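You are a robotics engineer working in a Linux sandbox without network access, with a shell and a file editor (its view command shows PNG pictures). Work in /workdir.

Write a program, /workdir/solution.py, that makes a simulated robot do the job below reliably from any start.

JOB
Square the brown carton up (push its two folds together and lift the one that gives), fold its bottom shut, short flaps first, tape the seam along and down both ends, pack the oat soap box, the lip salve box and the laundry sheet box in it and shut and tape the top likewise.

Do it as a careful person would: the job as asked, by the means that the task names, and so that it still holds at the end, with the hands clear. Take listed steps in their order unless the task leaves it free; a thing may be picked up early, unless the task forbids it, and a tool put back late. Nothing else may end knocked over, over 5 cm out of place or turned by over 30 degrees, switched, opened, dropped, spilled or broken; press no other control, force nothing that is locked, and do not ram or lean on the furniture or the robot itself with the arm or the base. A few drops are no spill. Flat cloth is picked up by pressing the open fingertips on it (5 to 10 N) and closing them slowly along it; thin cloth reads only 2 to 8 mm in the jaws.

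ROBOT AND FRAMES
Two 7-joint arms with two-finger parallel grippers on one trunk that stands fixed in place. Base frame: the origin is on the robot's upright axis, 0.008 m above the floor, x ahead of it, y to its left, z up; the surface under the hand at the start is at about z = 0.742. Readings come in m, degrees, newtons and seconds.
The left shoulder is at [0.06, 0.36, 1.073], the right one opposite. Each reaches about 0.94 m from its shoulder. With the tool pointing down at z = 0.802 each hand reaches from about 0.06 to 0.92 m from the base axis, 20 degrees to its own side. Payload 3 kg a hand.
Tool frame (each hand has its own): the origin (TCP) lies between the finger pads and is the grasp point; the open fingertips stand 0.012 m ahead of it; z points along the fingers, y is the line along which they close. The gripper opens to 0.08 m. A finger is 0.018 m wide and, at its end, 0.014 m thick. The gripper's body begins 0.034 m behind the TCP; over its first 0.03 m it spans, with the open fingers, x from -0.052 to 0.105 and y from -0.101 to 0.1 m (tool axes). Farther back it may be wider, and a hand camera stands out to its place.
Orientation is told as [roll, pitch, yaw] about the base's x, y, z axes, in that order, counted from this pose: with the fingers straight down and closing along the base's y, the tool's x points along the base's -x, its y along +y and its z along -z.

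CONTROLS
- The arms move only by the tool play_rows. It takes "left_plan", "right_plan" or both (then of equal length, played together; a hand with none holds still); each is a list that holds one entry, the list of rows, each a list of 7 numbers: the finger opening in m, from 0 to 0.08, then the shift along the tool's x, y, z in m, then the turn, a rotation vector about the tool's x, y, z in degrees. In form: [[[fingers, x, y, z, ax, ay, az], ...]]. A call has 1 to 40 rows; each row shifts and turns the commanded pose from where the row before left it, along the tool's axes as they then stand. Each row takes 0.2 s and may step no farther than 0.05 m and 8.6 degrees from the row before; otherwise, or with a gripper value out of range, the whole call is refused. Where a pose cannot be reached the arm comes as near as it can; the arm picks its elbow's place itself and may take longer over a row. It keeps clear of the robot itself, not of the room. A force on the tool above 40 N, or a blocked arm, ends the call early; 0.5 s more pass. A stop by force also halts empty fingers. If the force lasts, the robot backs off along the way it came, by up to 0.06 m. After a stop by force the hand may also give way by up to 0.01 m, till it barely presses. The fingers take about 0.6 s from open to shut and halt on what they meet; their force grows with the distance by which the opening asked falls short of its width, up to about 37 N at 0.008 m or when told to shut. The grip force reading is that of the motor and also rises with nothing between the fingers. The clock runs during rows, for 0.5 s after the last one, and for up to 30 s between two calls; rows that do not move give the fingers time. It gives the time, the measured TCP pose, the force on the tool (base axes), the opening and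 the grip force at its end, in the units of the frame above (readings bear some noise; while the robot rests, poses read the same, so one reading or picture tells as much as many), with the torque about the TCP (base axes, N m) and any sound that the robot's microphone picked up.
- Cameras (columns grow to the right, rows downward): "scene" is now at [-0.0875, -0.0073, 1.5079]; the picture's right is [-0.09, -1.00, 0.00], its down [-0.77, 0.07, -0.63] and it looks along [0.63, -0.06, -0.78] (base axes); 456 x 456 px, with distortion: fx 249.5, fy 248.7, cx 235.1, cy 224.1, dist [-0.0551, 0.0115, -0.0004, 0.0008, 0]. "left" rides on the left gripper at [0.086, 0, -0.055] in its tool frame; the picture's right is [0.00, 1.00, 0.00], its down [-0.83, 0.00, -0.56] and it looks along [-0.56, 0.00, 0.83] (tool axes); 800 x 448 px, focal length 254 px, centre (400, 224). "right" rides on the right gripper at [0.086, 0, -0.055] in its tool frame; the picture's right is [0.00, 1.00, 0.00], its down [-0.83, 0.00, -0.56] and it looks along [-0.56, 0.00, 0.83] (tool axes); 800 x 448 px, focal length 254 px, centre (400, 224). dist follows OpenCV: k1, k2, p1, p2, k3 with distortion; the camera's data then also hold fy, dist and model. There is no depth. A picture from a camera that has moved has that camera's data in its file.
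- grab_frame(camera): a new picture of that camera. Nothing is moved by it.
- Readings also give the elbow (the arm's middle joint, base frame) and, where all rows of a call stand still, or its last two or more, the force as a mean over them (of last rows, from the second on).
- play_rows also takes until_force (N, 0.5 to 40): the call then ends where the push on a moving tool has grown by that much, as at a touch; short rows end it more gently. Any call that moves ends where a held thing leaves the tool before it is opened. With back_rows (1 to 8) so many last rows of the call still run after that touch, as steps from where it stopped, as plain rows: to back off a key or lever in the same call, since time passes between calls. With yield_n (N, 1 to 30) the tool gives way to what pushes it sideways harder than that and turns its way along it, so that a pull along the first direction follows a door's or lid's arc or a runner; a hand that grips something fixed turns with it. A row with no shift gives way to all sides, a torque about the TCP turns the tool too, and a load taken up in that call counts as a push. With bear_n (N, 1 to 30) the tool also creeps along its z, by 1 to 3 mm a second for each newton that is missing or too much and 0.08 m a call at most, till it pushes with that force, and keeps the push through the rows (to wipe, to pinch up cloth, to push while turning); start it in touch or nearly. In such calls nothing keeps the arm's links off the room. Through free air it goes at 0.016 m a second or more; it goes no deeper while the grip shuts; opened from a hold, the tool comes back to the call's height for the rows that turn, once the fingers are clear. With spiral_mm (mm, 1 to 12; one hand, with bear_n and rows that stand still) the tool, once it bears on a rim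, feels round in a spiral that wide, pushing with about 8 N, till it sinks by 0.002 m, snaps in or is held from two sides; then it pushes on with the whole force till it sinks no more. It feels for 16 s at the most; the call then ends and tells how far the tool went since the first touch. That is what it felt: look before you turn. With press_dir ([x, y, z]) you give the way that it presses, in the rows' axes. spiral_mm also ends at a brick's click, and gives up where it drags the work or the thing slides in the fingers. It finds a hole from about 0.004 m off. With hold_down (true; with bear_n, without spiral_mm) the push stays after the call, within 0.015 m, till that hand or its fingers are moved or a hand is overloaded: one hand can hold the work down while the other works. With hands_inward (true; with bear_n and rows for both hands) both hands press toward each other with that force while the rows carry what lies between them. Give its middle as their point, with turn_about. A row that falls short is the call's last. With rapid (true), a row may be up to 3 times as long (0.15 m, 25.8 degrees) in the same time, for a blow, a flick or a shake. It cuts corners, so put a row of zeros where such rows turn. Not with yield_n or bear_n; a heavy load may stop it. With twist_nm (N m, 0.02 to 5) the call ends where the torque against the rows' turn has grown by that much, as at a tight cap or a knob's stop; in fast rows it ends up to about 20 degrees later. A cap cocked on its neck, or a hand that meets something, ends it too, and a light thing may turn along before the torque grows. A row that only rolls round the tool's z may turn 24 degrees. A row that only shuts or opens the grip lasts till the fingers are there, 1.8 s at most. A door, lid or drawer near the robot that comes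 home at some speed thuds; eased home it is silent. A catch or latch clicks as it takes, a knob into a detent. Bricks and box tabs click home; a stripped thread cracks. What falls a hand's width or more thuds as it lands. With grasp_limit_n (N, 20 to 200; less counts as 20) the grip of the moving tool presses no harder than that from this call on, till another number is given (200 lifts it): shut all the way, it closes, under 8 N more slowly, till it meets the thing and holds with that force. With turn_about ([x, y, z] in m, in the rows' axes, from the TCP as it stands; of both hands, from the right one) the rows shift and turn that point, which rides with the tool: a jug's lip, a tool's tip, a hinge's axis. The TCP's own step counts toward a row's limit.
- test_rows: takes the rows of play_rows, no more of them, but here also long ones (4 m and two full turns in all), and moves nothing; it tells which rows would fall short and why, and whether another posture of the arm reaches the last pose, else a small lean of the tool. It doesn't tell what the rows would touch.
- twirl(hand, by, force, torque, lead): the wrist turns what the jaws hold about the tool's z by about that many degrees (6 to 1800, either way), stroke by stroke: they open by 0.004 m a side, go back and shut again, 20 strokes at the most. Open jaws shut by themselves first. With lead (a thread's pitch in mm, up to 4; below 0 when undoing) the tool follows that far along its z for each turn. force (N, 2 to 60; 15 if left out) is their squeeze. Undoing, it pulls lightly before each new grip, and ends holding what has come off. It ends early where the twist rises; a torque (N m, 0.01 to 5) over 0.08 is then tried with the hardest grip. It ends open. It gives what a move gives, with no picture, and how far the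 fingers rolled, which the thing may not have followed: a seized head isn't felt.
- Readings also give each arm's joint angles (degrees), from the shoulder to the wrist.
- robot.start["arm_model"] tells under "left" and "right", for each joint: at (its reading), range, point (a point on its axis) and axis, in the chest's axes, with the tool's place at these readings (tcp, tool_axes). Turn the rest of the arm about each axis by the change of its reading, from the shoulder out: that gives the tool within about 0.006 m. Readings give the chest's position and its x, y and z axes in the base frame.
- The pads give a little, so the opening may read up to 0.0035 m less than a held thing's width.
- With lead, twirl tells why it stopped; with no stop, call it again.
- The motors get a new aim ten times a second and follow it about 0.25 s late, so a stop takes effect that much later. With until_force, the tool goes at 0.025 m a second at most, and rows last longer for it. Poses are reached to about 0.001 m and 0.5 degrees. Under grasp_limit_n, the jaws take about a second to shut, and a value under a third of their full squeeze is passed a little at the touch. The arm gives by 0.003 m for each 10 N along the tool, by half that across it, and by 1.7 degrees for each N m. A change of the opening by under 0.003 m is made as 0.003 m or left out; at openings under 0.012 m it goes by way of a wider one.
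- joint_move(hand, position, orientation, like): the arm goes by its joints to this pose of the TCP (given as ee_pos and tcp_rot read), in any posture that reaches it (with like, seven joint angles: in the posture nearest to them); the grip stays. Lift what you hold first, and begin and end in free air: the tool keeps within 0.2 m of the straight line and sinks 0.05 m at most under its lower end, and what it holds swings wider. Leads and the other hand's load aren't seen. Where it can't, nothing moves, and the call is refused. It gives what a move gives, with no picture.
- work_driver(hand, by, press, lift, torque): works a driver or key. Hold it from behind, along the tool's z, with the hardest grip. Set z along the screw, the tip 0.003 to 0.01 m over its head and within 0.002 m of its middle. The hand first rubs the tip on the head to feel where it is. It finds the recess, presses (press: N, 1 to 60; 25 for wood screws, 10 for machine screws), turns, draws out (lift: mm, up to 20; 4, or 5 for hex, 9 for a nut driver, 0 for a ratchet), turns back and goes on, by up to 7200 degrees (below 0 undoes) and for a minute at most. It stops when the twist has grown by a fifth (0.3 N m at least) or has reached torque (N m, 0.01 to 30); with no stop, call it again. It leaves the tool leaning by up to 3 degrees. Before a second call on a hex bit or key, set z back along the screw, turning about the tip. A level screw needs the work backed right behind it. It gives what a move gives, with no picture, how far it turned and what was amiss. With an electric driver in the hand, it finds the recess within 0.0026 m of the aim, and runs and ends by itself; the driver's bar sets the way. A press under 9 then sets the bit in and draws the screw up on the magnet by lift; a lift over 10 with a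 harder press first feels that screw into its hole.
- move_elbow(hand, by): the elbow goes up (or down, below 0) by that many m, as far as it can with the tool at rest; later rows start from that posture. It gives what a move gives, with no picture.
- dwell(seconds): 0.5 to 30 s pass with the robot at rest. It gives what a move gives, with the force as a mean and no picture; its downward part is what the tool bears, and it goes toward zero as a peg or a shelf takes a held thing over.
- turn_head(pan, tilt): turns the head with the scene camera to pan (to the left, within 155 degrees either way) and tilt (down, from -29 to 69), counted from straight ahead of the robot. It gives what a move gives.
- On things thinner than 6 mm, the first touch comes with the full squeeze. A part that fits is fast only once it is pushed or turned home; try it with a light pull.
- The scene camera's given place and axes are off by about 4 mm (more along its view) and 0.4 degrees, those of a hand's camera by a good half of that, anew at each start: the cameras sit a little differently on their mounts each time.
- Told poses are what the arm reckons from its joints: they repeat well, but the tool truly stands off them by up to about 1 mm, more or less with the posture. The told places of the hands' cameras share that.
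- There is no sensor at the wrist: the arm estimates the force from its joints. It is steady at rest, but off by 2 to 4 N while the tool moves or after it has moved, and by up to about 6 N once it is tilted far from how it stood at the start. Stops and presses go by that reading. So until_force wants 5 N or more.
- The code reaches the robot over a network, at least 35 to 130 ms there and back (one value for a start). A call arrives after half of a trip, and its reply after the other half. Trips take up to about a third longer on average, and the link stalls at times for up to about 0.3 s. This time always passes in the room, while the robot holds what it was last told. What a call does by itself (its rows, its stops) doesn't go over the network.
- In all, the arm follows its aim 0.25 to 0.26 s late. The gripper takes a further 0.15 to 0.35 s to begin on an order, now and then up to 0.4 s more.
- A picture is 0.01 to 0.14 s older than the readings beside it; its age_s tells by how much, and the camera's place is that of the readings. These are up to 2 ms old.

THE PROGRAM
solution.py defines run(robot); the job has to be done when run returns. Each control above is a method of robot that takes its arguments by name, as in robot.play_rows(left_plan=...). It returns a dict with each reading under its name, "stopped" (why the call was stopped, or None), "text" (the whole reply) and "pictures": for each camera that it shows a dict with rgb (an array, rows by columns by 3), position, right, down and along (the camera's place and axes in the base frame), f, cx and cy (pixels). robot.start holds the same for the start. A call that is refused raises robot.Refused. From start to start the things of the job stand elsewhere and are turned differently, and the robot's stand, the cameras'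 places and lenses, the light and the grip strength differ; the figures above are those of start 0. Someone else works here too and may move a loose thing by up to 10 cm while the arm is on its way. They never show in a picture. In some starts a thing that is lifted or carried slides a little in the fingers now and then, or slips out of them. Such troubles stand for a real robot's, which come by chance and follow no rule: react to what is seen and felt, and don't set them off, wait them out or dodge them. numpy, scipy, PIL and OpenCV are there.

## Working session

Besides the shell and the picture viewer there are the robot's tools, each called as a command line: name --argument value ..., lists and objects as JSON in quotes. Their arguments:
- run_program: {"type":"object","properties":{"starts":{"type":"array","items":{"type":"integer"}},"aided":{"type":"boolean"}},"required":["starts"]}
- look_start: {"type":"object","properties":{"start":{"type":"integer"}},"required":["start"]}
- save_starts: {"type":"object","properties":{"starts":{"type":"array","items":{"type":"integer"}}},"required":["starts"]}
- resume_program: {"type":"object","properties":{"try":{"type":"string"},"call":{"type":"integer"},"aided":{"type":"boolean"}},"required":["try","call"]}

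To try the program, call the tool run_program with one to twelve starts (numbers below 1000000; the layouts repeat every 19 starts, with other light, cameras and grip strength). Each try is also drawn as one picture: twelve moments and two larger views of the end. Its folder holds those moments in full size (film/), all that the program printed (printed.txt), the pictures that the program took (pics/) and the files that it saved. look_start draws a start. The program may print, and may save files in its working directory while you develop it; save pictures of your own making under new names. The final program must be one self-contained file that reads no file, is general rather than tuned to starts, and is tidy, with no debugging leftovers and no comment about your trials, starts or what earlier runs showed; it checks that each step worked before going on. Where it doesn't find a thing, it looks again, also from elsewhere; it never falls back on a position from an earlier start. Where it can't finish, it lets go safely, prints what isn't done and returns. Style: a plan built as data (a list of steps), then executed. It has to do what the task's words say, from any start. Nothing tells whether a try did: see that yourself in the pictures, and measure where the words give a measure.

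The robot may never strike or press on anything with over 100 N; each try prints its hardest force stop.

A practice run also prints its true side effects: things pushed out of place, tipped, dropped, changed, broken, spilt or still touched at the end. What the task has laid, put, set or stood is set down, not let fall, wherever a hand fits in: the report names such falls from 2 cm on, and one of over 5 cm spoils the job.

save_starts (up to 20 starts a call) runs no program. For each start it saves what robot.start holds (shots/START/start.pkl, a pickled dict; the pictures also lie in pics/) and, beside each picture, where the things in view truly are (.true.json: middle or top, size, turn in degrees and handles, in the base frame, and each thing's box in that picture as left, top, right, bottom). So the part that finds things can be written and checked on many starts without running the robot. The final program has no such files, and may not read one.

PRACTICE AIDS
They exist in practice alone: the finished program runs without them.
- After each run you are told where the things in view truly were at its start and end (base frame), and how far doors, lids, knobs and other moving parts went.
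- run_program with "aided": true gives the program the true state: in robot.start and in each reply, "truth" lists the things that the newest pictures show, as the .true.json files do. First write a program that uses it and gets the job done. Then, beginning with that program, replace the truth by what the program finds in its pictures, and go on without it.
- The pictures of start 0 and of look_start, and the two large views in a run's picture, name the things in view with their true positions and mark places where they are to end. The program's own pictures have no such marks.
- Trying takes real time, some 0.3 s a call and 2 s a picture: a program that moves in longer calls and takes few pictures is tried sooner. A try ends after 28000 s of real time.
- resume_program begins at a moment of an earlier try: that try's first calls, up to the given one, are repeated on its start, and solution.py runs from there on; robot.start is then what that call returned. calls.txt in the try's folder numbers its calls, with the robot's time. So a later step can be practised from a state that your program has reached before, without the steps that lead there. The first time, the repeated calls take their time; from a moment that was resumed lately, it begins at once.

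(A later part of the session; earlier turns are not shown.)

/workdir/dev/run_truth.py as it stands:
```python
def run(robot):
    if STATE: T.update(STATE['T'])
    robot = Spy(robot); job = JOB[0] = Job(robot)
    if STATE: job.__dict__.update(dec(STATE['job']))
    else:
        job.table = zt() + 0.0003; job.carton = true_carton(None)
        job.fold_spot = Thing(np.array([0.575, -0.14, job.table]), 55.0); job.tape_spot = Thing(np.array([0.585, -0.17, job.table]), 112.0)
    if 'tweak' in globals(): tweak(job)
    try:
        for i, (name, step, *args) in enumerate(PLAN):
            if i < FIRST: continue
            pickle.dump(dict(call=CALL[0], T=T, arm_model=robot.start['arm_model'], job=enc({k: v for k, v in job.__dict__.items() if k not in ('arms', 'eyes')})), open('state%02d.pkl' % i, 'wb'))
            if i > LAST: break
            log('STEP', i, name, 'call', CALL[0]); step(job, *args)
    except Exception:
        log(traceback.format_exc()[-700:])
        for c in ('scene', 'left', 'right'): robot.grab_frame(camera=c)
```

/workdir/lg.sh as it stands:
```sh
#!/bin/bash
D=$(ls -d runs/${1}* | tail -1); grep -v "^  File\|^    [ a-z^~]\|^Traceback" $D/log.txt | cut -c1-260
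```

resume_program --try "024_start0" --call 45 --aided true

```text
start 0: the program ran to its end; ended at 402 s after 94 calls; force stops 0; side effects: none; picture: runs/028_start0/film.png
truly, at the start (base frame, m): brown carton middle [0.635, -0.165, 0.744], turned -86.0 degrees; oat soap box middle [0.562, 0.257, 0.762], turned -156.0 degrees; brown carton inside top [0.59, -0.168, 0.821], turned -86.0 degrees; lip salve box middle [0.592, 0.178, 0.757], turned -165.0 degrees; laundry sheet box middle [0.619, 0.103, 0.761], turned -158.0 degrees; brown carton back wall middle [0.646, -0.314, 0.753], turned to 178.0 degrees (shut 90.0, open 0.0); brown carton back bottom flap middle [0.558, -0.321, 0.753], turned to 0.0 degrees (shut 90.0, open 0.0); toiletries tray middle [0.59, 0.182, 0.747], turned -160.0 degrees; brown carton back top flap middle [0.735, -0.307, 0.753], turned to 0.0 degrees (shut 90.0, open 0.0); brown carton left wall middle [0.632, -0.13, 0.751], turned to 2.0 degrees (shut 90.0, open 0.0); brown carton front bottom flap middle [0.546, -0.171, 0.744], turned to 0.0 degrees (shut 90.0, open 0.0); brown carton left bottom flap middle [0.548, -0.136, 0.751], turned to 0.0 degrees (shut 90.0, open 0.0); brown carton front top flap middle [0.724, -0.158, 0.744], turned to 0.0 degrees (shut 90.0, open 0.0); brown carton left top flap middle [0.717, -0.123, 0.751], turned to 0.0 degrees (shut 90.0, open 0.0); carton leaflet middle [1.0, -0.207, 0.875], turned -89.0 degrees; red tape gun middle [0.753, -0.576, 0.771], turned 2.0 degrees
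truly, at the end (base frame, m): brown carton middle [0.528, -0.206, 0.795], turned 152.0 degrees; oat soap box middle [0.557, -0.14, 0.762], turned 63.0 degrees; lip salve box middle [0.558, -0.139, 0.789], turned 63.0 degrees; laundry sheet box middle [0.619, 0.103, 0.761], turned -158.0 degrees; brown carton right top flap middle [0.462, -0.084, 0.88], turned to -0.0 degrees (shut 90.0, open 0.0); brown carton front top flap middle [0.513, -0.235, 0.865], turned to -59.1 degrees (shut 90.0, open 0.0); brown carton back top flap middle [0.609, -0.037, 0.865], turned to -59.9 degrees (shut 90.0, open 0.0); brown carton left top flap middle [0.66, -0.188, 0.88], turned to 0.0 degrees (shut 90.0, open 0.0); brown carton right wall middle [0.462, -0.084, 0.795], turned to 87.4 degrees (shut 90.0, open 0.0); brown carton back wall middle [0.594, -0.066, 0.795], turned to 92.6 degrees (shut 90.0, open 0.0); brown carton left wall middle [0.66, -0.188, 0.795], turned to 87.4 degrees (shut 90.0, open 0.0); brown carton right bottom flap middle [0.496, -0.1, 0.748], turned to 89.9 degrees (shut 90.0, open 0.0); brown carton front bottom flap middle [0.546, -0.172, 0.744], turned to 90.2 degrees (shut 90.0, open 0.0)
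truly, parts that move: brown carton back wall turns from 90 (shut) to 0 (open) degrees: 178 at the start, 90.5 to 178 on the way, 92.6 at the end; brown carton back bottom flap turns from 90 (shut) to 0 (open) degrees: 0 at the start, 0 to 90.3 on the way, 90.2 at the end; brown carton back top flap turns from 90 (shut) to 0 (open) degrees: 0 at the start, -103.1 to 1 on the way, -59.9 at the end; brown carton left wall turns from 90 (shut) to 0 (open) degrees: 2 at the start, 2 to 89.5 on the way, 87.4 at the end; brown carton front bottom flap turns from 90 (shut) to 0 (open) degrees: 0 at the start, 0 to 90.3 on the way, 90.2 at the end; brown carton left bottom flap turns from 90 (shut) to 0 (open) degrees: 0 at the start, 0 to 90.1 on the way, 89.9 at the end; brown carton front top flap turns from 90 (shut) to 0 (open) degrees: 0 at the start, -101.9 to 1.6 on the way, -59.1 at the end; brown carton left top flap turns from 90 (shut) to 0 (open) degrees: 0 at the start, 0 to 0 on the way, 0 at the end
```

```bash
cd /workdir && ./lg.sh | awk '/STEP 9/{f=1} {if(!f) gsub(/ q [-0-9,]*/,""); print}' | sed 's/ w[0-9.]*//g'
```

```text
STEP 4 turn the bottom seam toward the taping arm call 45
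 46 t165 | l 638,-42,877 F 2,-1,-1 | r 507,-237,878 F -2,0,-1
 47 t174 | l 544,-74,878 F -1,4,-1 | r 616,-246,879 F -1,-2,-2
 48 t175 | l 548,-84,877 F -2,6,-0 | r 620,-256,879 F 0,-1,2
 49 t176 | l 540,-61,878 F 2,-1,0 | r 629,-279,879 F -2,1,1
 50 t181 | l 530,-77,1218 F 2,2,1 | r 548,-270,1220 F -2,0,-1
   SEEN (590,-167,742) 112.1 inv c87.4 f89,90,50,48 guess (585,-170,742) 112.0 inv c89.5 f89,90,50,48
STEP 5 take the tape gun call 52
 54 t185 | r 718,-596,832 F -1,0,-1
 55 t187 | r 718,-596,773 F -2,1,-0
 56 t189 | r 717,-596,773 F -1,1,1
 57 t190 | r 717,-595,872 F -1,0,-7
STEP 6 tape the bottom seam along and down both ends call 57
 58 t195 | l 520,-196,1006 F 2,1,2
 59 t198 | l 520,-198,935 F 3,0,19
 60 t205 | l 520,-198,935 F 1,1,18 | r 728,-110,1045 F -2,-1,-3
 61 t207 | l 519,-198,935 F 1,1,20 | r 701,-122,1047 F 4,4,-4
 62 t210 | l 520,-198,935 F 2,1,19 | r 700,-122,1106 F -0,0,-2 heard: rip, rip
 63 t212 | l 520,-198,935 F 2,1,19 | r 697,-123,1112 F 1,2,-2
 64 t215 | l 520,-198,935 F 2,2,19 | r 628,-151,1114 F -0,1,4 heard: rip, rip
 65 t217 | l 520,-196,976 F 2,2,-0
 66 t218 | l 460,-49,976 F 3,0,1
 67 t223 | l 527,-16,976 F 0,0,2
 68 t226 | l 566,-110,936 F -1,4,15
 69 t230 | l 566,-110,936 F -1,3,15 | r 524,-194,1109 F -0,2,4 heard: rip, rip
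 70 t234 | l 566,-110,936 F -1,3,16 | r 401,-244,1090 F -4,1,1 heard: rip, rip
 71 t235 | l 567,-113,934 F 1,0,16
 72 t238 | l 567,-113,934 F 1,0,16 | r 368,-258,1062 F -6,0,2
 73 t240 | l 569,-111,935 F 6,1,15 | r 369,-258,1030 F -4,-1,-2 heard: rip
 74 t242 | l 569,-111,934 F 5,1,16 | r 369,-258,1002 F -7,1,-2
 75 t243 | l 569,-111,934 F 5,1,16 | r 384,-252,1024 F -2,1,-4
 76 t244 | l 569,-111,934 F 5,0,15 | r 405,-242,1037 F -3,-0,-3
 77 t246 | l 569,-111,934 F 4,1,16 | r 431,-232,1045 F -4,0,-3
 78 t247 | l 569,-111,934 F 5,2,16 | r 388,-250,1037 F -1,2,-3
 79 t248 | l 569,-111,934 F 5,1,16 | r 355,-263,1038 F -1,2,-2
 80 t251 | l 569,-111,934 F 4,1,16 | r 432,-449,1089 F -3,2,-3 heard: snap
 81 t253 | l 567,-111,977 F 2,-0,-1
STEP 7 put the tape gun back call 81
 82 t259 | r 717,-596,804 F 0,1,-7
 83 t261 | r 717,-596,774 F -2,1,-4
 84 t262 | r 718,-596,774 F -1,1,-1
 85 t267 | l 536,-75,1219 F 1,-0,-1 | r 555,-268,1221 F -0,1,-1
   SEEN (591,-166,742) 113.1 inv c87.5 f90,90,90,90 guess (590,-167,742) 112.1 inv c87.4 f90,90,90,90
STEP 8 turn the carton back call 87
 88 t272 | l 544,-59,878 F 2,2,-0 | r 638,-275,880 F -2,0,-0
 89 t280 | l 619,-57,877 F 4,6,-1 | r 533,-223,879 F -4,-3,-2
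 90 t281 | l 629,-37,878 F 2,-1,-1 | r 522,-245,880 F -1,3,-3
 91 t286 | l 520,-48,1218 F 2,-1,-0 | r 541,-240,1220 F 0,1,-1
   SEEN (563,-134,742) 62.0 inv c87.4 f90,90,90,90 guess (575,-140,742) 62.0 inv c87.5 f90,90,90,90
STEP 9 turn the carton over call 93
 94 t293 | l 616,-32,839 F 2,-2,-1 q -13,66,43,86,38,64,53 | r 510,-239,848 F -4,0,0 q 12,21,-16,147,112,76,-166
 95 t295 | l 606,-52,839 F 8,13,-2 q -11,66,44,87,40,62,53 | r 522,-217,848 F -11,-14,1 q 14,22,-14,146,116,74,-166
 96 t303 | l 607,-52,917 F 9,12,-2 q -14,57,47,92,42,63,57 | r 522,-216,926 F -12,-12,1 q 8,7,-8,150,110,67,23
 97 t306 | l 606,-52,827 F 12,13,0 q -10,67,43,86,40,62,52 | r 521,-216,836 F -11,-12,1 q 7,24,-8,145,114,73,12
 98 t307 | l 606,-52,815 F 9,11,-1 q -10,68,42,85,40,62,51 | r 521,-216,824 F -10,-11,2 q 9,26,-9,144,115,74,11
 99 t309 | l 618,-27,816 F 2,-0,-1 q -11,68,41,84,39,65,51 | r 506,-243,824 F -2,2,-0 q 6,25,-11,146,112,76,10
 100 t317 | l 507,-40,1185 F 1,-1,1 q -17,8,62,98,-6,74,-14 | r 528,-237,1187 F -2,2,-1 q 10,-16,3,119,5,74,-58
   SEEN (564,-136,742) 62.4 upr c92.6 f0,-0,0,0 guess (563,-134,742) 62.0 upr c87.4 f0,0,0,0
STEP 10 spread the long top flaps call 102
 103 t321 | l 586,-89,912 F 1,0,2 q -3,49,53,92,-36,57,-59 | r 539,-184,913 F -1,1,-2 q 13,6,7,139,9,30,-51
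 104 t326 | l 624,-18,846 F -1,-3,6 q -13,56,53,96,-35,50,-69 | r 503,-256,848 F -0,1,6 q 8,9,8,149,39,15,-85
 105 t332
 106 t335 | l 610,-46,908 F 1,-0,-0 q -11,50,55,95,-33,55,-65 | r 517,-228,911 F -2,-1,-2 q 10,1,6,147,20,25,-65
 107 t339 | l 507,-42,1185 F 2,-0,1 q -19,10,65,97,-8,75,-13 | r 528,-238,1187 F -2,0,-1 q 8,-16,5,119,5,74,-59
   SEEN (561,-136,742) 62.4 upr c92.6 f-0,0,-59,-60 guess (564,-136,742) 62.4 upr c92.6 f0,0,-60,-60
STEP 11 pack the oat soap box call 109
 110 t342 | l 498,298,1092 F 2,-2,2 q -39,-27,43,135,19,66,-8 | r 503,-550,1095 F 0,0,-1 q -14,-12,-8,128,-2,64,-22
 112 t346 | l 556,254,816 F 1,-0,3 q -33,34,42,124,-17,48,45
 113 t347 | l 556,254,776 F 2,0,2 q -30,39,38,122,-20,44,46
 114 t349 | l 556,254,776 F 2,0,2 q -30,39,38,122,-20,44,46
 115 t355 | l 562,-134,972 F 1,-0,2 q 14,50,54,76,-54,86,-46
 116 t359 | l 562,-133,836 F 3,-1,2 q 15,61,49,78,-61,76,-41
 117 t360 | l 561,-134,806 F 2,2,2 q 16,63,47,78,-62,74,-40
 118 t361 | l 561,-133,791 F 1,-0,1 q 17,64,46,77,-63,73,-40
 119 t362 | l 562,-134,777 F 2,-1,2 q 18,66,45,76,-63,72,-40
 120 t363 | l 561,-133,777 F 2,-0,2 q 17,66,45,76,-63,72,-40
 121 t367 | l 562,-133,973 F 2,-0,0 q 13,51,55,76,-55,86,-46
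 122 t370 | l 505,-43,1186 F 2,-1,0 q -29,15,79,97,-14,76,-8 | r 526,-238,1187 F -1,0,-2 q 9,-16,4,119,5,74,-59
   SEEN (561,-136,742) 62.4 upr c92.6 f-0,0,-59,-60 guess (561,-136,742) 62.4 upr c92.6 f-0,0,-59,-60
STEP 12 pack the lip salve box call 124
 125 t374 | l 498,298,1094 F 3,-2,1 q -106,38,123,134,-33,73,35 | r 503,-550,1096 F -1,-1,-1 q -14,-13,-9,129,-2,64,-22
 127 t377 | l 586,176,807 F 3,-2,2 q -30,48,50,111,-31,57,51
 128 t379 | l 586,176,767 F 2,0,3 q -27,51,46,110,-33,53,52
 129 t381 | l 586,176,767 F 2,-0,1 q -27,51,46,110,-33,53,52
 130 t387 | l 561,-133,963 F 2,-1,3 q 10,56,62,76,-61,89,-44
 131 t390 | l 562,-134,858 F 2,1,3 q 12,63,56,78,-66,81,-41
 132 t391 | l 561,-133,829 F 2,-0,3 q 12,65,54,78,-67,79,-40
 133 t392 | l 561,-133,813 F 2,0,3 q 12,67,55,77,-69,78,-39
 134 t394 | l 561,-134,800 F 2,-2,4 q 13,68,54,77,-69,77,-39
 135 t395 | l 561,-134,799 F 1,-0,3 q 13,68,54,77,-69,77,-39
 136 t397 | l 562,-133,963 F 1,1,1 q 11,55,61,76,-60,88,-44
 137 t401 | l 505,-42,1186 F 2,-0,1 q -32,30,91,96,-30,81,2 | r 526,-238,1187 F -1,0,-3 q 9,-16,4,119,5,75,-59
   SEEN (561,-136,742) 62.4 upr c92.6 f-0,0,-59,-60 guess (561,-136,742) 62.4 upr c92.6 f-0,0,-59,-60
```

```bash
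cd /workdir && ls && ls src dev && wc -l src/* dev/* mk.py && cat mk.py && cat src/a_base.py src/b_arms.py
```

```text
dev
ed.py
last.sh
lg.sh
m.png
m_r.png
m_scene.png
mk.py
mont.py
pic.sh
pics
runs
shots
show.py
solution.py
src
start0
dev:
common.py
dbg.py
e1.py
e10.py
e11.py
e12.py
e2.py
e3.py
e4.py
e5.py
e6.py
e7.py
e8.py
e9.py
kin.py
lay.py
lib0.py
off.py
run_truth.py
st.py
truth_eyes.py
vis.py
x1.py

src:
a_base.py
b_arms.py
c_things.py
f_steps.py
  113 src/a_base.py
  168 src/b_arms.py
  176 src/c_things.py
  215 src/f_steps.py
   26 dev/common.py
   61 dev/dbg.py
   15 dev/e1.py
   16 dev/e10.py
   15 dev/e11.py
   15 dev/e12.py
   20 dev/e2.py
   20 dev/e3.py
   20 dev/e4.py
   12 dev/e5.py
   27 dev/e6.py
   44 dev/e7.py
   40 dev/e8.py
   44 dev/e9.py
   33 dev/kin.py
   10 dev/lay.py
   93 dev/lib0.py
    4 dev/off.py
   17 dev/run_truth.py
   17 dev/st.py
   11 dev/truth_eyes.py
   27 dev/vis.py
   15 dev/x1.py
   13 mk.py
 1287 total
import sys,pickle,base64,glob
# mk.py mode [first last [run]]
mode=sys.argv[1]; first=int(sys.argv[2]) if len(sys.argv)>2 else 0; last=int(sys.argv[3]) if len(sys.argv)>3 else 99
R=lambda f:open('/workdir/'+f).read()
st='';call=0
if first:
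    d=glob.glob('/workdir/runs/%s*'%sys.argv[4])[0]; b=open(d+'/state%02d.pkl'%first,'rb').read(); st=base64.b64encode(b).decode(); call=pickle.loads(b)['call']; print('resume',d.split('/')[-1],call)
head='\nFIRST,LAST,CALL0,STATE=%d,%d,%d,%r\n'%(first,last,call,st)
if mode=='truth': s=R('src/a_base.py')+R('src/b_arms.py')+R('src/c_things.py')+R('dev/truth_eyes.py')+R('src/f_steps.py')+head+R('dev/dbg.py')+R('dev/run_truth.py')
else:
    s=''.join(open(f).read() for f in sorted(glob.glob('/workdir/src/*.py')))
    if mode=='dev': s+=head+R('dev/dbg.py')+R('dev/run_dev.py')
open('/workdir/solution.py','w').write(s); compile(s,'solution.py','exec')
"""Squares up a flat carton, shuts and tapes its bottom, packs three boxes, shuts and tapes its top.

Lengths are in metres, angles in degrees, places in the base frame. PLAN, at the end, lists the steps.
"""
import re
from dataclasses import dataclass, field, replace
from itertools import product
from typing import NamedTuple

import cv2
import numpy as np
from scipy import ndimage
from scipy.spatial.transform import Rotation

# ---------------------------------------------------------------- geometry

UP = np.array([0.0, 0.0, 1.0])
FINGERS_DOWN = np.diag([-1.0, 1.0, -1.0])


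def sin(angle):
    return np.sin(np.radians(angle))


def cos(angle):
    return np.cos(np.radians(angle))


def norm(vector):
    return np.linalg.norm(vector, axis=-1)


def unit(vector):
    return vector / np.maximum(norm(vector), 1e-12)[..., None]


def level(angle):
    """The level unit vector of this azimuth."""
    return np.array([cos(angle), sin(angle), 0.0])


def azimuth(vector):
    return np.degrees(np.arctan2(vector[1], vector[0]))


def wrap(angle, around=0.0, period=360.0):
    return (angle - around + period / 2) % period - period / 2 + around


def turn(axis, angle):
    return Rotation.from_rotvec(np.asarray(axis) * angle, degrees=True).as_matrix()


def turn_between(axes, other):
    """Rotation vector from one orientation to another, in the first one's axes."""
    return Rotation.from_matrix(axes.T @ other).as_rotvec(degrees=True)


def tool_axes(pointing, camera_side):
    z = unit(pointing)
    x = unit(camera_side - z * (camera_side @ z))
    return np.column_stack([x, np.cross(z, x), z])


def leaning(back, side, angle):
    """Tool axes of a hand that points against `back` and leans to `side`, its camera's side."""
    return tool_axes(-back * cos(angle) - side * sin(angle), side * cos(angle) - back * sin(angle))


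def sweep(first, last, step):
    return np.linspace(first, last, int(np.ceil(abs(last - first) / step)) + 1)


class Pose(NamedTuple):
    """Place, orientation and finger opening of a hand."""
    place: np.ndarray
    axes: np.ndarray
    opening: float

    def moved(self, shift):
        return self._replace(place=self.place + shift)

    def opened(self, opening):
        return self._replace(opening=opening)


def tip_pose(point, axes, opening, normal):
    """The pose whose fingertips touch, at `point`, a surface with this normal."""
    return Pose(point + 0.009 * abs(axes[:, 0] @ normal) * normal - 0.012 * axes[:, 2], axes, opening)


def subdivide(start, goal, count):
    """Poses in even steps from `start` (left out) to `goal`."""
    spin = turn_between(start.axes, goal.axes)
    return [Pose(start.place + (goal.place - start.place) * share, start.axes @ turn(spin, share), goal.opening)
            for share in np.arange(1, count + 1) / count]


def steps_between(start, goal, shift, angle):
    needed = max(norm(goal.place - start.place) / shift, norm(turn_between(start.axes, goal.axes)) / angle)
    return max(1, int(np.ceil(needed - 1e-6)))


def tilt_and_yaw(axes):
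    """Splits an orientation into a yaw with the fingers down and a tilt (rotation vector) after it."""
    tilt = unit(np.cross(-UP, axes[:, 2])) * np.degrees(np.arccos(np.clip(-axes[2, 2], -1, 1)))
    return tilt, azimuth(-(turn(tilt, -1) @ axes)[:, 0])


class Trouble(Exception):
    """A step did not go as it should."""


# ---------------------------------------------------------------- arms

HANDS = ("left", "right")
SHOULDER = {"left": np.array([0.06, 0.36, 1.073]), "right": np.array([0.06, -0.36, 1.073])}


def from_shoulder(hand, place):
    """The level vector from a shoulder to a place."""
    return (place - SHOULDER[hand]) * [1, 1, 0]


class Kinematics:
    """Model of one arm, to tell beforehand how far a path stays from the joints' ends."""

    def __init__(self, model, chest):
        self.zero = np.radians(model["at"])
        self.low, self.high = np.radians(model["range"]).T
        self.points = np.array(model["point"]) + chest
        self.axes = unit(np.array(model["axis"], float))
        self.tcp = np.array(model["tcp"]) + chest
        self.tool = Rotation.from_matrix(np.array(model["tool_axes"]).T).as_matrix()
        self.cross = np.array([np.cross(np.eye(3), axis) for axis in self.axes])

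    def forward(self, joints):
        """Tool place and axes, joint points and joint axes for a batch of postures."""
        spin, shift = np.tile(np.eye(3), (len(joints), 1, 1)), np.zeros((len(joints), 3))
        points, axes = [], []
        for i, cross in enumerate(self.cross):
            points.append(spin @ self.points[i] + shift)
            axes.append(spin @ self.axes[i])
            angle = (joints[:, i] - self.zero[i])[:, None, None]
            spin = spin @ (np.eye(3) + np.sin(angle) * cross + (1 - np.cos(angle)) * (cross @ cross))
            shift = points[-1] - spin @ self.points[i]
        return spin @ self.tcp + shift, spin @ self.tool, np.stack(points, 1), np.stack(axes, 1)

    def solve(self, pose, joints, rounds):
        """Brings a batch of postures to the pose; gives them and their margins (below 0: falls short)."""
        middle, half = (self.low + self.high) / 2, (self.high - self.low) / 2
        for remaining in range(rounds, -1, -1):
            place, tool, points, axes = self.forward(joints)
            twist = Rotation.from_matrix(pose.axes @ tool.transpose(0, 2, 1)).as_rotvec()
            error = np.hstack([pose.place - place, 0.3 * twist])[..., None]
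            if not remaining:
                break
            transposed = np.concatenate([np.cross(axes, place[:, None] - points), 0.3 * axes], 2)
            jacobian = transposed.transpose(0, 2, 1)
            ease = (-0.1 * ((joints - middle) / half) ** 5 * (remaining > 4))[..., None]
            damped = jacobian @ transposed + 2e-4 * np.eye(6)
            step = (ease + transposed @ np.linalg.solve(damped, error - jacobian @ ease))[..., 0]
            step /= np.maximum(1, np.abs(step).max(1, keepdims=True) / 0.4)
            joints = np.clip(joints + step, self.low, self.high)
        miss = norm(error[..., 0])
        margin = np.degrees(np.minimum(joints - self.low, self.high - joints).min(1))
        margin = np.minimum(margin, (np.degrees(joints[:, 3]) - 30) * 0.6)  # the elbow is straight near 30
        margin = np.minimum(margin, (points[:, 3, 2] - 1.0) * 300)  # and has to stay above the work
        return joints, np.where(miss < 0.002, margin, -1000 * miss)

    def margin(self, path, joints=None):
        """Least margin along a path, from the given posture or else from the best one."""
        if joints is None:
            seeds = np.random.default_rng(0).uniform(self.low, self.high, (24, 7)) * [0.35, 0.6, 0.35, 1, 1, 1, 1]
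            seeds[:, 1] = np.abs(seeds[:, 1])
            joints, least = self.solve(path[0], seeds, 45)
        else:
            joints, least = np.radians([joints]), np.inf
        for start, goal in zip(path, path[1:]):
            for pose in subdivide(start, goal, steps_between(start, goal, 0.05, 12)):
                joints, margin = self.solve(pose, joints, 8)
                least = np.minimum(least, margin)
        return float(np.max(least))


class Arms:
    """Moves the hands through poses given in the base frame."""

    def __init__(self, robot):
        self.robot = robot
        self.reading = robot.start
        chest = np.array(robot.start["chest position"])
        self.model = {hand: Kinematics(robot.start["arm_model"][hand], chest) for hand in HANDS}
        self.aim = {hand: self.pose(hand) for hand in HANDS}
        self.heard = []

    def pose(self, hand):
        axes = Rotation.from_euler("xyz", self.reading[hand + "_tcp_rot"], degrees=True).as_matrix()
        return Pose(np.array(self.reading[hand + "_ee_pos"]), axes @ FINGERS_DOWN, self.opening(hand))

    def opening(self, hand):
        return float(np.clip(self.reading[hand + "_width"], 0, 0.08))

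    def force(self, hand):
        return np.array(self.reading[hand + "_wrist_force"])

    def wait(self, seconds):
        self.reading = self.robot.dwell(seconds=seconds)

    def rows(self, hand, poses):
        rows = []
        for pose in poses:
            last, self.aim[hand] = self.aim[hand], pose
            shift = last.axes.T @ (pose.place - last.place)
            rows.append([float(pose.opening), *shift.tolist(), *turn_between(last.axes, pose.axes).tolist()])
        return rows

    def move(self, paths, step=0.04, angle=8.0, jolts=0, **options):
        """Moves hands in step through their poses; tells whether a touch that was asked for ended it.

        It takes the way up again after so many `jolts`: brief stops by force, as on a card's edge.
        """
        paths = {hand: path if isinstance(path, list) else [path] for hand, path in paths.items()}
        tracks = {hand: [self.aim[hand]] for hand in paths}
        for i in range(max(map(len, paths.values()))):
            goals = {hand: path[min(i, len(path) - 1)] for hand, path in paths.items()}
            count = max(steps_between(tracks[hand][-1], goals[hand], step, angle) for hand in paths)
            for hand in paths:
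                tracks[hand] += subdivide(tracks[hand][-1], goals[hand], count)
        for first in range(1, max(map(len, tracks.values())), 40):
            plans = {hand + "_plan": [self.rows(hand, tracks[hand][first:first + 40])] for hand in paths}
            self.reading = self.robot.play_rows(**plans, **options)
            text, stopped = self.reading["text"], self.reading["stopped"]
            self.heard += [line for line in text.splitlines() if line.startswith("heard")]
            short = [hand for hand in paths if hand + " hand out of reach" in text]
            for hand in paths if stopped else short:
                self.aim[hand] = self.pose(hand).opened(self.aim[hand].opening)
            if stopped and "as was asked" in stopped:
                return True
            row = re.search(r"row (\d+)", stopped or "")
            if row and jolts:
                again = max(1, first + int(row.group(1)) - 4)
                return self.move({hand: tracks[hand][again:] for hand in paths}, step, angle, jolts - 1, **options)
            if stopped or short:
                raise Trouble(stopped or f"the {short[0]} hand could not reach its pose")
        return False

    def shift(self, shifts, **options):
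        return self.move({hand: self.aim[hand].moved(shift) for hand, shift in shifts.items()}, **options)

    def grip(self, hand, opening, **options):
        self.move({hand: self.aim[hand].opened(opening)}, **options)
        return self.opening(hand)

    def route(self, hand, goal, height):
        """Way to a pose: up to `height`, across with the wrist turned the way that it can go, and down."""
        def above(pose):
            out = from_shoulder(hand, pose.place)
            wrist = norm(from_shoulder(hand, pose.place - 0.21 * pose.axes[:, 2]))
            rise = max(0.0, height - pose.place[2])
            return pose.moved(rise * UP - unit(out) * np.clip(wrist - 0.72, 0, rise / 3))

        start = self.aim[hand]
        first, last = above(start), above(goal)
        (tilt, yaw), (end_tilt, end_yaw) = tilt_and_yaw(start.axes), tilt_and_yaw(goal.axes)
        short_way = wrap(end_yaw - yaw)
        routes = []
        for spin in (short_way, short_way - np.copysign(360, short_way)):
            across = [Pose(first.place + (last.place - first.place) * share,
                           turn(tilt + (end_tilt - tilt) * share, 1) @ turn(UP, yaw + spin * share) @ FINGERS_DOWN,
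                           goal.opening) for share in np.linspace(0, 1, 7)[1:]]
            path = [first, *across, goal]
            routes.append((self.model[hand].margin([start, *path], self.reading[hand + "_joint angles"]), path))
            if routes[-1][0] > 15:
                break
        return max(routes, key=lambda route: route[0])[1]

    def travel(self, goals, height, **options):
        self.move({hand: self.route(hand, goal, height) for hand, goal in goals.items()}, **options)
```

```bash
cd /workdir && cat src/c_things.py
```

```text
# ---------------------------------------------------------------- the things of the job

CARD = 0.0036
HALF_LENGTH, HALF_WIDTH = 0.11, 0.0747  # the carton's inside
FLAP = 0.076
LONG_HINGE, SHORT_HINGE = 0.051, 0.0465  # from the walls' middle
BOX_SIZES = {"oat soap box": (0.088, 0.055, 0.032),
             "lip salve box": (0.075, 0.050, 0.022),
             "laundry sheet box": (0.105, 0.052, 0.030)}
TRAY_FLOOR = 0.004
HANDLE_WIDTH, HANDLE_HEIGHT = 0.022, 0.029
ROLLER = np.array([-0.179, -0.033, 0.0])  # the tape gun's roller, in the axes of the hand that holds it
ROLLER_RADIUS = 0.012
PAD_LEAN = 14  # fingers that lean more than this meet the card with their slippery shells, not their pads


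@dataclass(frozen=True)
class Thing:
    """Something on the table: the point under it and the azimuth of its `ahead` axis."""
    foot: np.ndarray
    heading: float

    @property
    def ahead(self):
        return level(self.heading)

    @property
    def right(self):
        return level(self.heading - 90)

    def point(self, right=0.0, ahead=0.0, up=0.0):
        return self.foot + right * self.right + ahead * self.ahead + up * UP


@dataclass(frozen=True)
class Box(Thing):
    """Its length runs along `ahead`."""
    size: tuple


@dataclass(frozen=True)
class Gun(Thing):
    """Lies on its side; `foot` is under the place where it is gripped, `ahead` is toward the roller."""


@dataclass(frozen=True)
class Carton(Thing):
    """Its long walls run along `right`. Lying, its bottom flaps point against `ahead`."""
    stance: str  # "lying" on a long wall, "inverted" or "upright"
    corner: float = 90.0  # angle between the walls
    flaps: tuple = (0.0, 0.0, 0.0, 0.0)  # the upper ones, folded inward: left, right, near, far

    @property
    def middle(self):
        """Height of the walls' middle when it stands."""
        return LONG_HINGE + (FLAP if self.stance == "inverted" else CARD / 2)

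    @property
    def lid(self):
        """Height of the shut flaps' upper face."""
        return self.middle + LONG_HINGE + CARD / 2

    def middle_point(self):
        if self.stance == "lying":
            return self.point(HALF_WIDTH * cos(self.corner), 0, CARD + HALF_WIDTH * sin(self.corner))
        return self.point(up=self.middle)


# ---------------------------------------------------------------- poses of the hands at these things

def fold_poses(carton, corner, press):
    """Both hands' fingertips at the two folds of the lying carton, each `press` past its fold."""
    u = carton.right
    give_way = max(0.0, 0.036 - 0.068 * cos(corner) / sin(corner))  # the rising wall nears the left palm
    left = carton.point(-HALF_LENGTH + press - give_way, up=CARD + 0.0008)
    right = carton.point(HALF_LENGTH, up=CARD) + (2 * HALF_WIDTH - press) * (u * cos(corner) + UP * sin(corner))
    left_axes, right_axes = leaning(UP, -u, 8), leaning(UP, -u, -12)
    return {"left": Pose(left - left_axes @ [-0.009, 0, 0.012], left_axes, 0.06),
            "right": Pose(right - right_axes @ [0.009, 0, 0.012], right_axes, 0.05)}


def stand_up_path(carton, spot, slant):
    """Left hand pinching the lying carton's upper bottom flap, then tipping it up onto `spot`."""
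    u, v = carton.right, carton.ahead
    half_wall = HALF_WIDTH * (u * cos(carton.corner) + UP * sin(carton.corner))
    middle = carton.point(up=CARD) + half_wall
    grip = half_wall + CARD / 2 * UP - (LONG_HINGE + 0.056) * v
    axes = tool_axes(v * cos(slant) + u * sin(slant), -u)
    path = [Pose(middle + grip, axes, 0.0)]
    for tip in sweep(0, 90, 10):
        spin = turn(UP, (spot.heading - carton.heading) * tip / 90) @ turn(-u, tip)
        place = middle + (spot.foot - middle) * [1, 1, 0] * tip / 90
        rise = (middle - carton.foot)[2] * (cos(tip) - 1) + (LONG_HINGE + FLAP) * sin(tip) + 0.045
        path.append(Pose(place + rise * UP + spin @ grip, spin @ axes, 0.0))
    return path + [path[-1].moved(-0.044 * UP)]


def short_flap_poses(carton, angles, gap=0.0):
    """Each hand's inner finger on the outside of its short flap, the two folded by these angles."""
    poses = {}
    for hand, out, angle in zip(HANDS, (-carton.right, carton.right), angles):
        lean = np.interp(angle, [110, 140], [28, 12])
        axes = tool_axes(-UP * cos(lean) - out * sin(lean), -carton.ahead)
        inward = UP * sin(lean) - out * cos(lean)
        along, normal = UP * cos(angle) - out * sin(angle), out * cos(angle) + UP * sin(angle)
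        tip = (carton.point(up=carton.middle + SHORT_HINGE) + HALF_LENGTH * out + 0.04 * along
               + (CARD / 2 + gap + 0.007 * abs(inward @ normal)) * normal)
        poses[hand] = Pose(tip - 0.047 * inward - 0.012 * axes[:, 2], axes, 0.08)
    return poses


def long_flap_poses(carton, angle, radius, face=1):
    """Both hands' fingertips on the outer (face 1) or inner (face -1) side of the long flaps."""
    poses = {}
    lean = np.interp(angle, [-60, 0], [35, 15]) if face > 0 else np.interp(angle, [-60, 0], [15, 8])
    for hand, out in (("left", carton.ahead), ("right", -carton.ahead)):
        along, normal = UP * cos(angle) - out * sin(angle), face * (out * cos(angle) + UP * sin(angle))
        hinge = carton.point(up=carton.middle + LONG_HINGE) + (HALF_WIDTH + CARD / 2) * out
        poses[hand] = tip_pose(hinge + radius * along + CARD / 2 * normal, leaning(UP, out, lean), 0.07, normal)
    return poses


def slide_poses(carton, press):
    """Fingertips on both long walls, to slide and turn the carton on the table."""
    return {hand: tip_pose(carton.point(up=carton.middle) + (HALF_WIDTH + CARD - press) * out,
                           leaning(UP, out, 38), 0.08, out)
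            for hand, out in (("left", carton.ahead), ("right", -carton.ahead))}


def roll_poses(carton, height, press, roll):
    """Pads pressing on the long walls: the right hand rolls the carton, the left one is its pivot."""
    v = carton.ahead
    reach = HALF_WIDTH + CARD - press
    rolled = leaning(-v, turn(v, roll) @ -UP, -PAD_LEAN * cos(roll))
    return {"left": tip_pose(carton.point(0, reach, height - 0.007), leaning(v, UP, PAD_LEAN), 0.0, v),
            "right": tip_pose(carton.point(0, -reach, height), rolled, 0.08, -v)}


def straddle_pose(carton, depth):
    """Left hand with a finger on each long flap, near the end where the tape comes last."""
    return tip_pose(carton.point(-0.07, up=carton.lid - depth), leaning(UP, carton.right, -25), 0.06, UP)


def steady_pose(carton, depth, lean):
    """Left hand on the far flap's outer part, out of the gun's way."""
    return tip_pose(carton.point(0, 0.058, carton.lid - depth), leaning(UP, carton.ahead, lean), 0.08, UP)


def gun_grip_pose(gun):
    return Pose(gun.point(up=HANDLE_HEIGHT), turn(UP, gun.heading) @ FINGERS_DOWN, 0.0)


def roller_pose(carton, along, height, pitch):
    """Right hand with the gun's roller in the seam's plane, the handle raised by `pitch`."""
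    axes = tool_axes(carton.ahead, UP * sin(pitch) - carton.right * cos(pitch))
    return Pose(carton.point(along, up=carton.lid + height) - axes @ ROLLER, axes, 0.0)


def box_pose(box, side, opening=0.0):
    """A hand at the box's top, tilted so that its camera, to `side` along the box, clears the carton's rim."""
    return Pose(box.point(0, side * 0.004, box.size[2] - 0.002), leaning(UP, side * box.ahead, -18), opening)


def view_pose(target, side, distance, height):
    """Puts a hand's camera `distance` to this side of the target, which it then sees clear of its fingers."""
    eye = np.append((target + distance * level(side))[:2], height)
    lean = np.degrees(np.arctan2(distance, height - target[2])) - 20
    axes = leaning(UP, level(side), lean)
    return Pose(eye - axes @ [0.086, 0, -0.055], axes, 0.08)


def together(poses):
    """Turns a list of poses for both hands into a path for each."""
    return {hand: [pair[hand] for pair in poses] for hand in HANDS}
```

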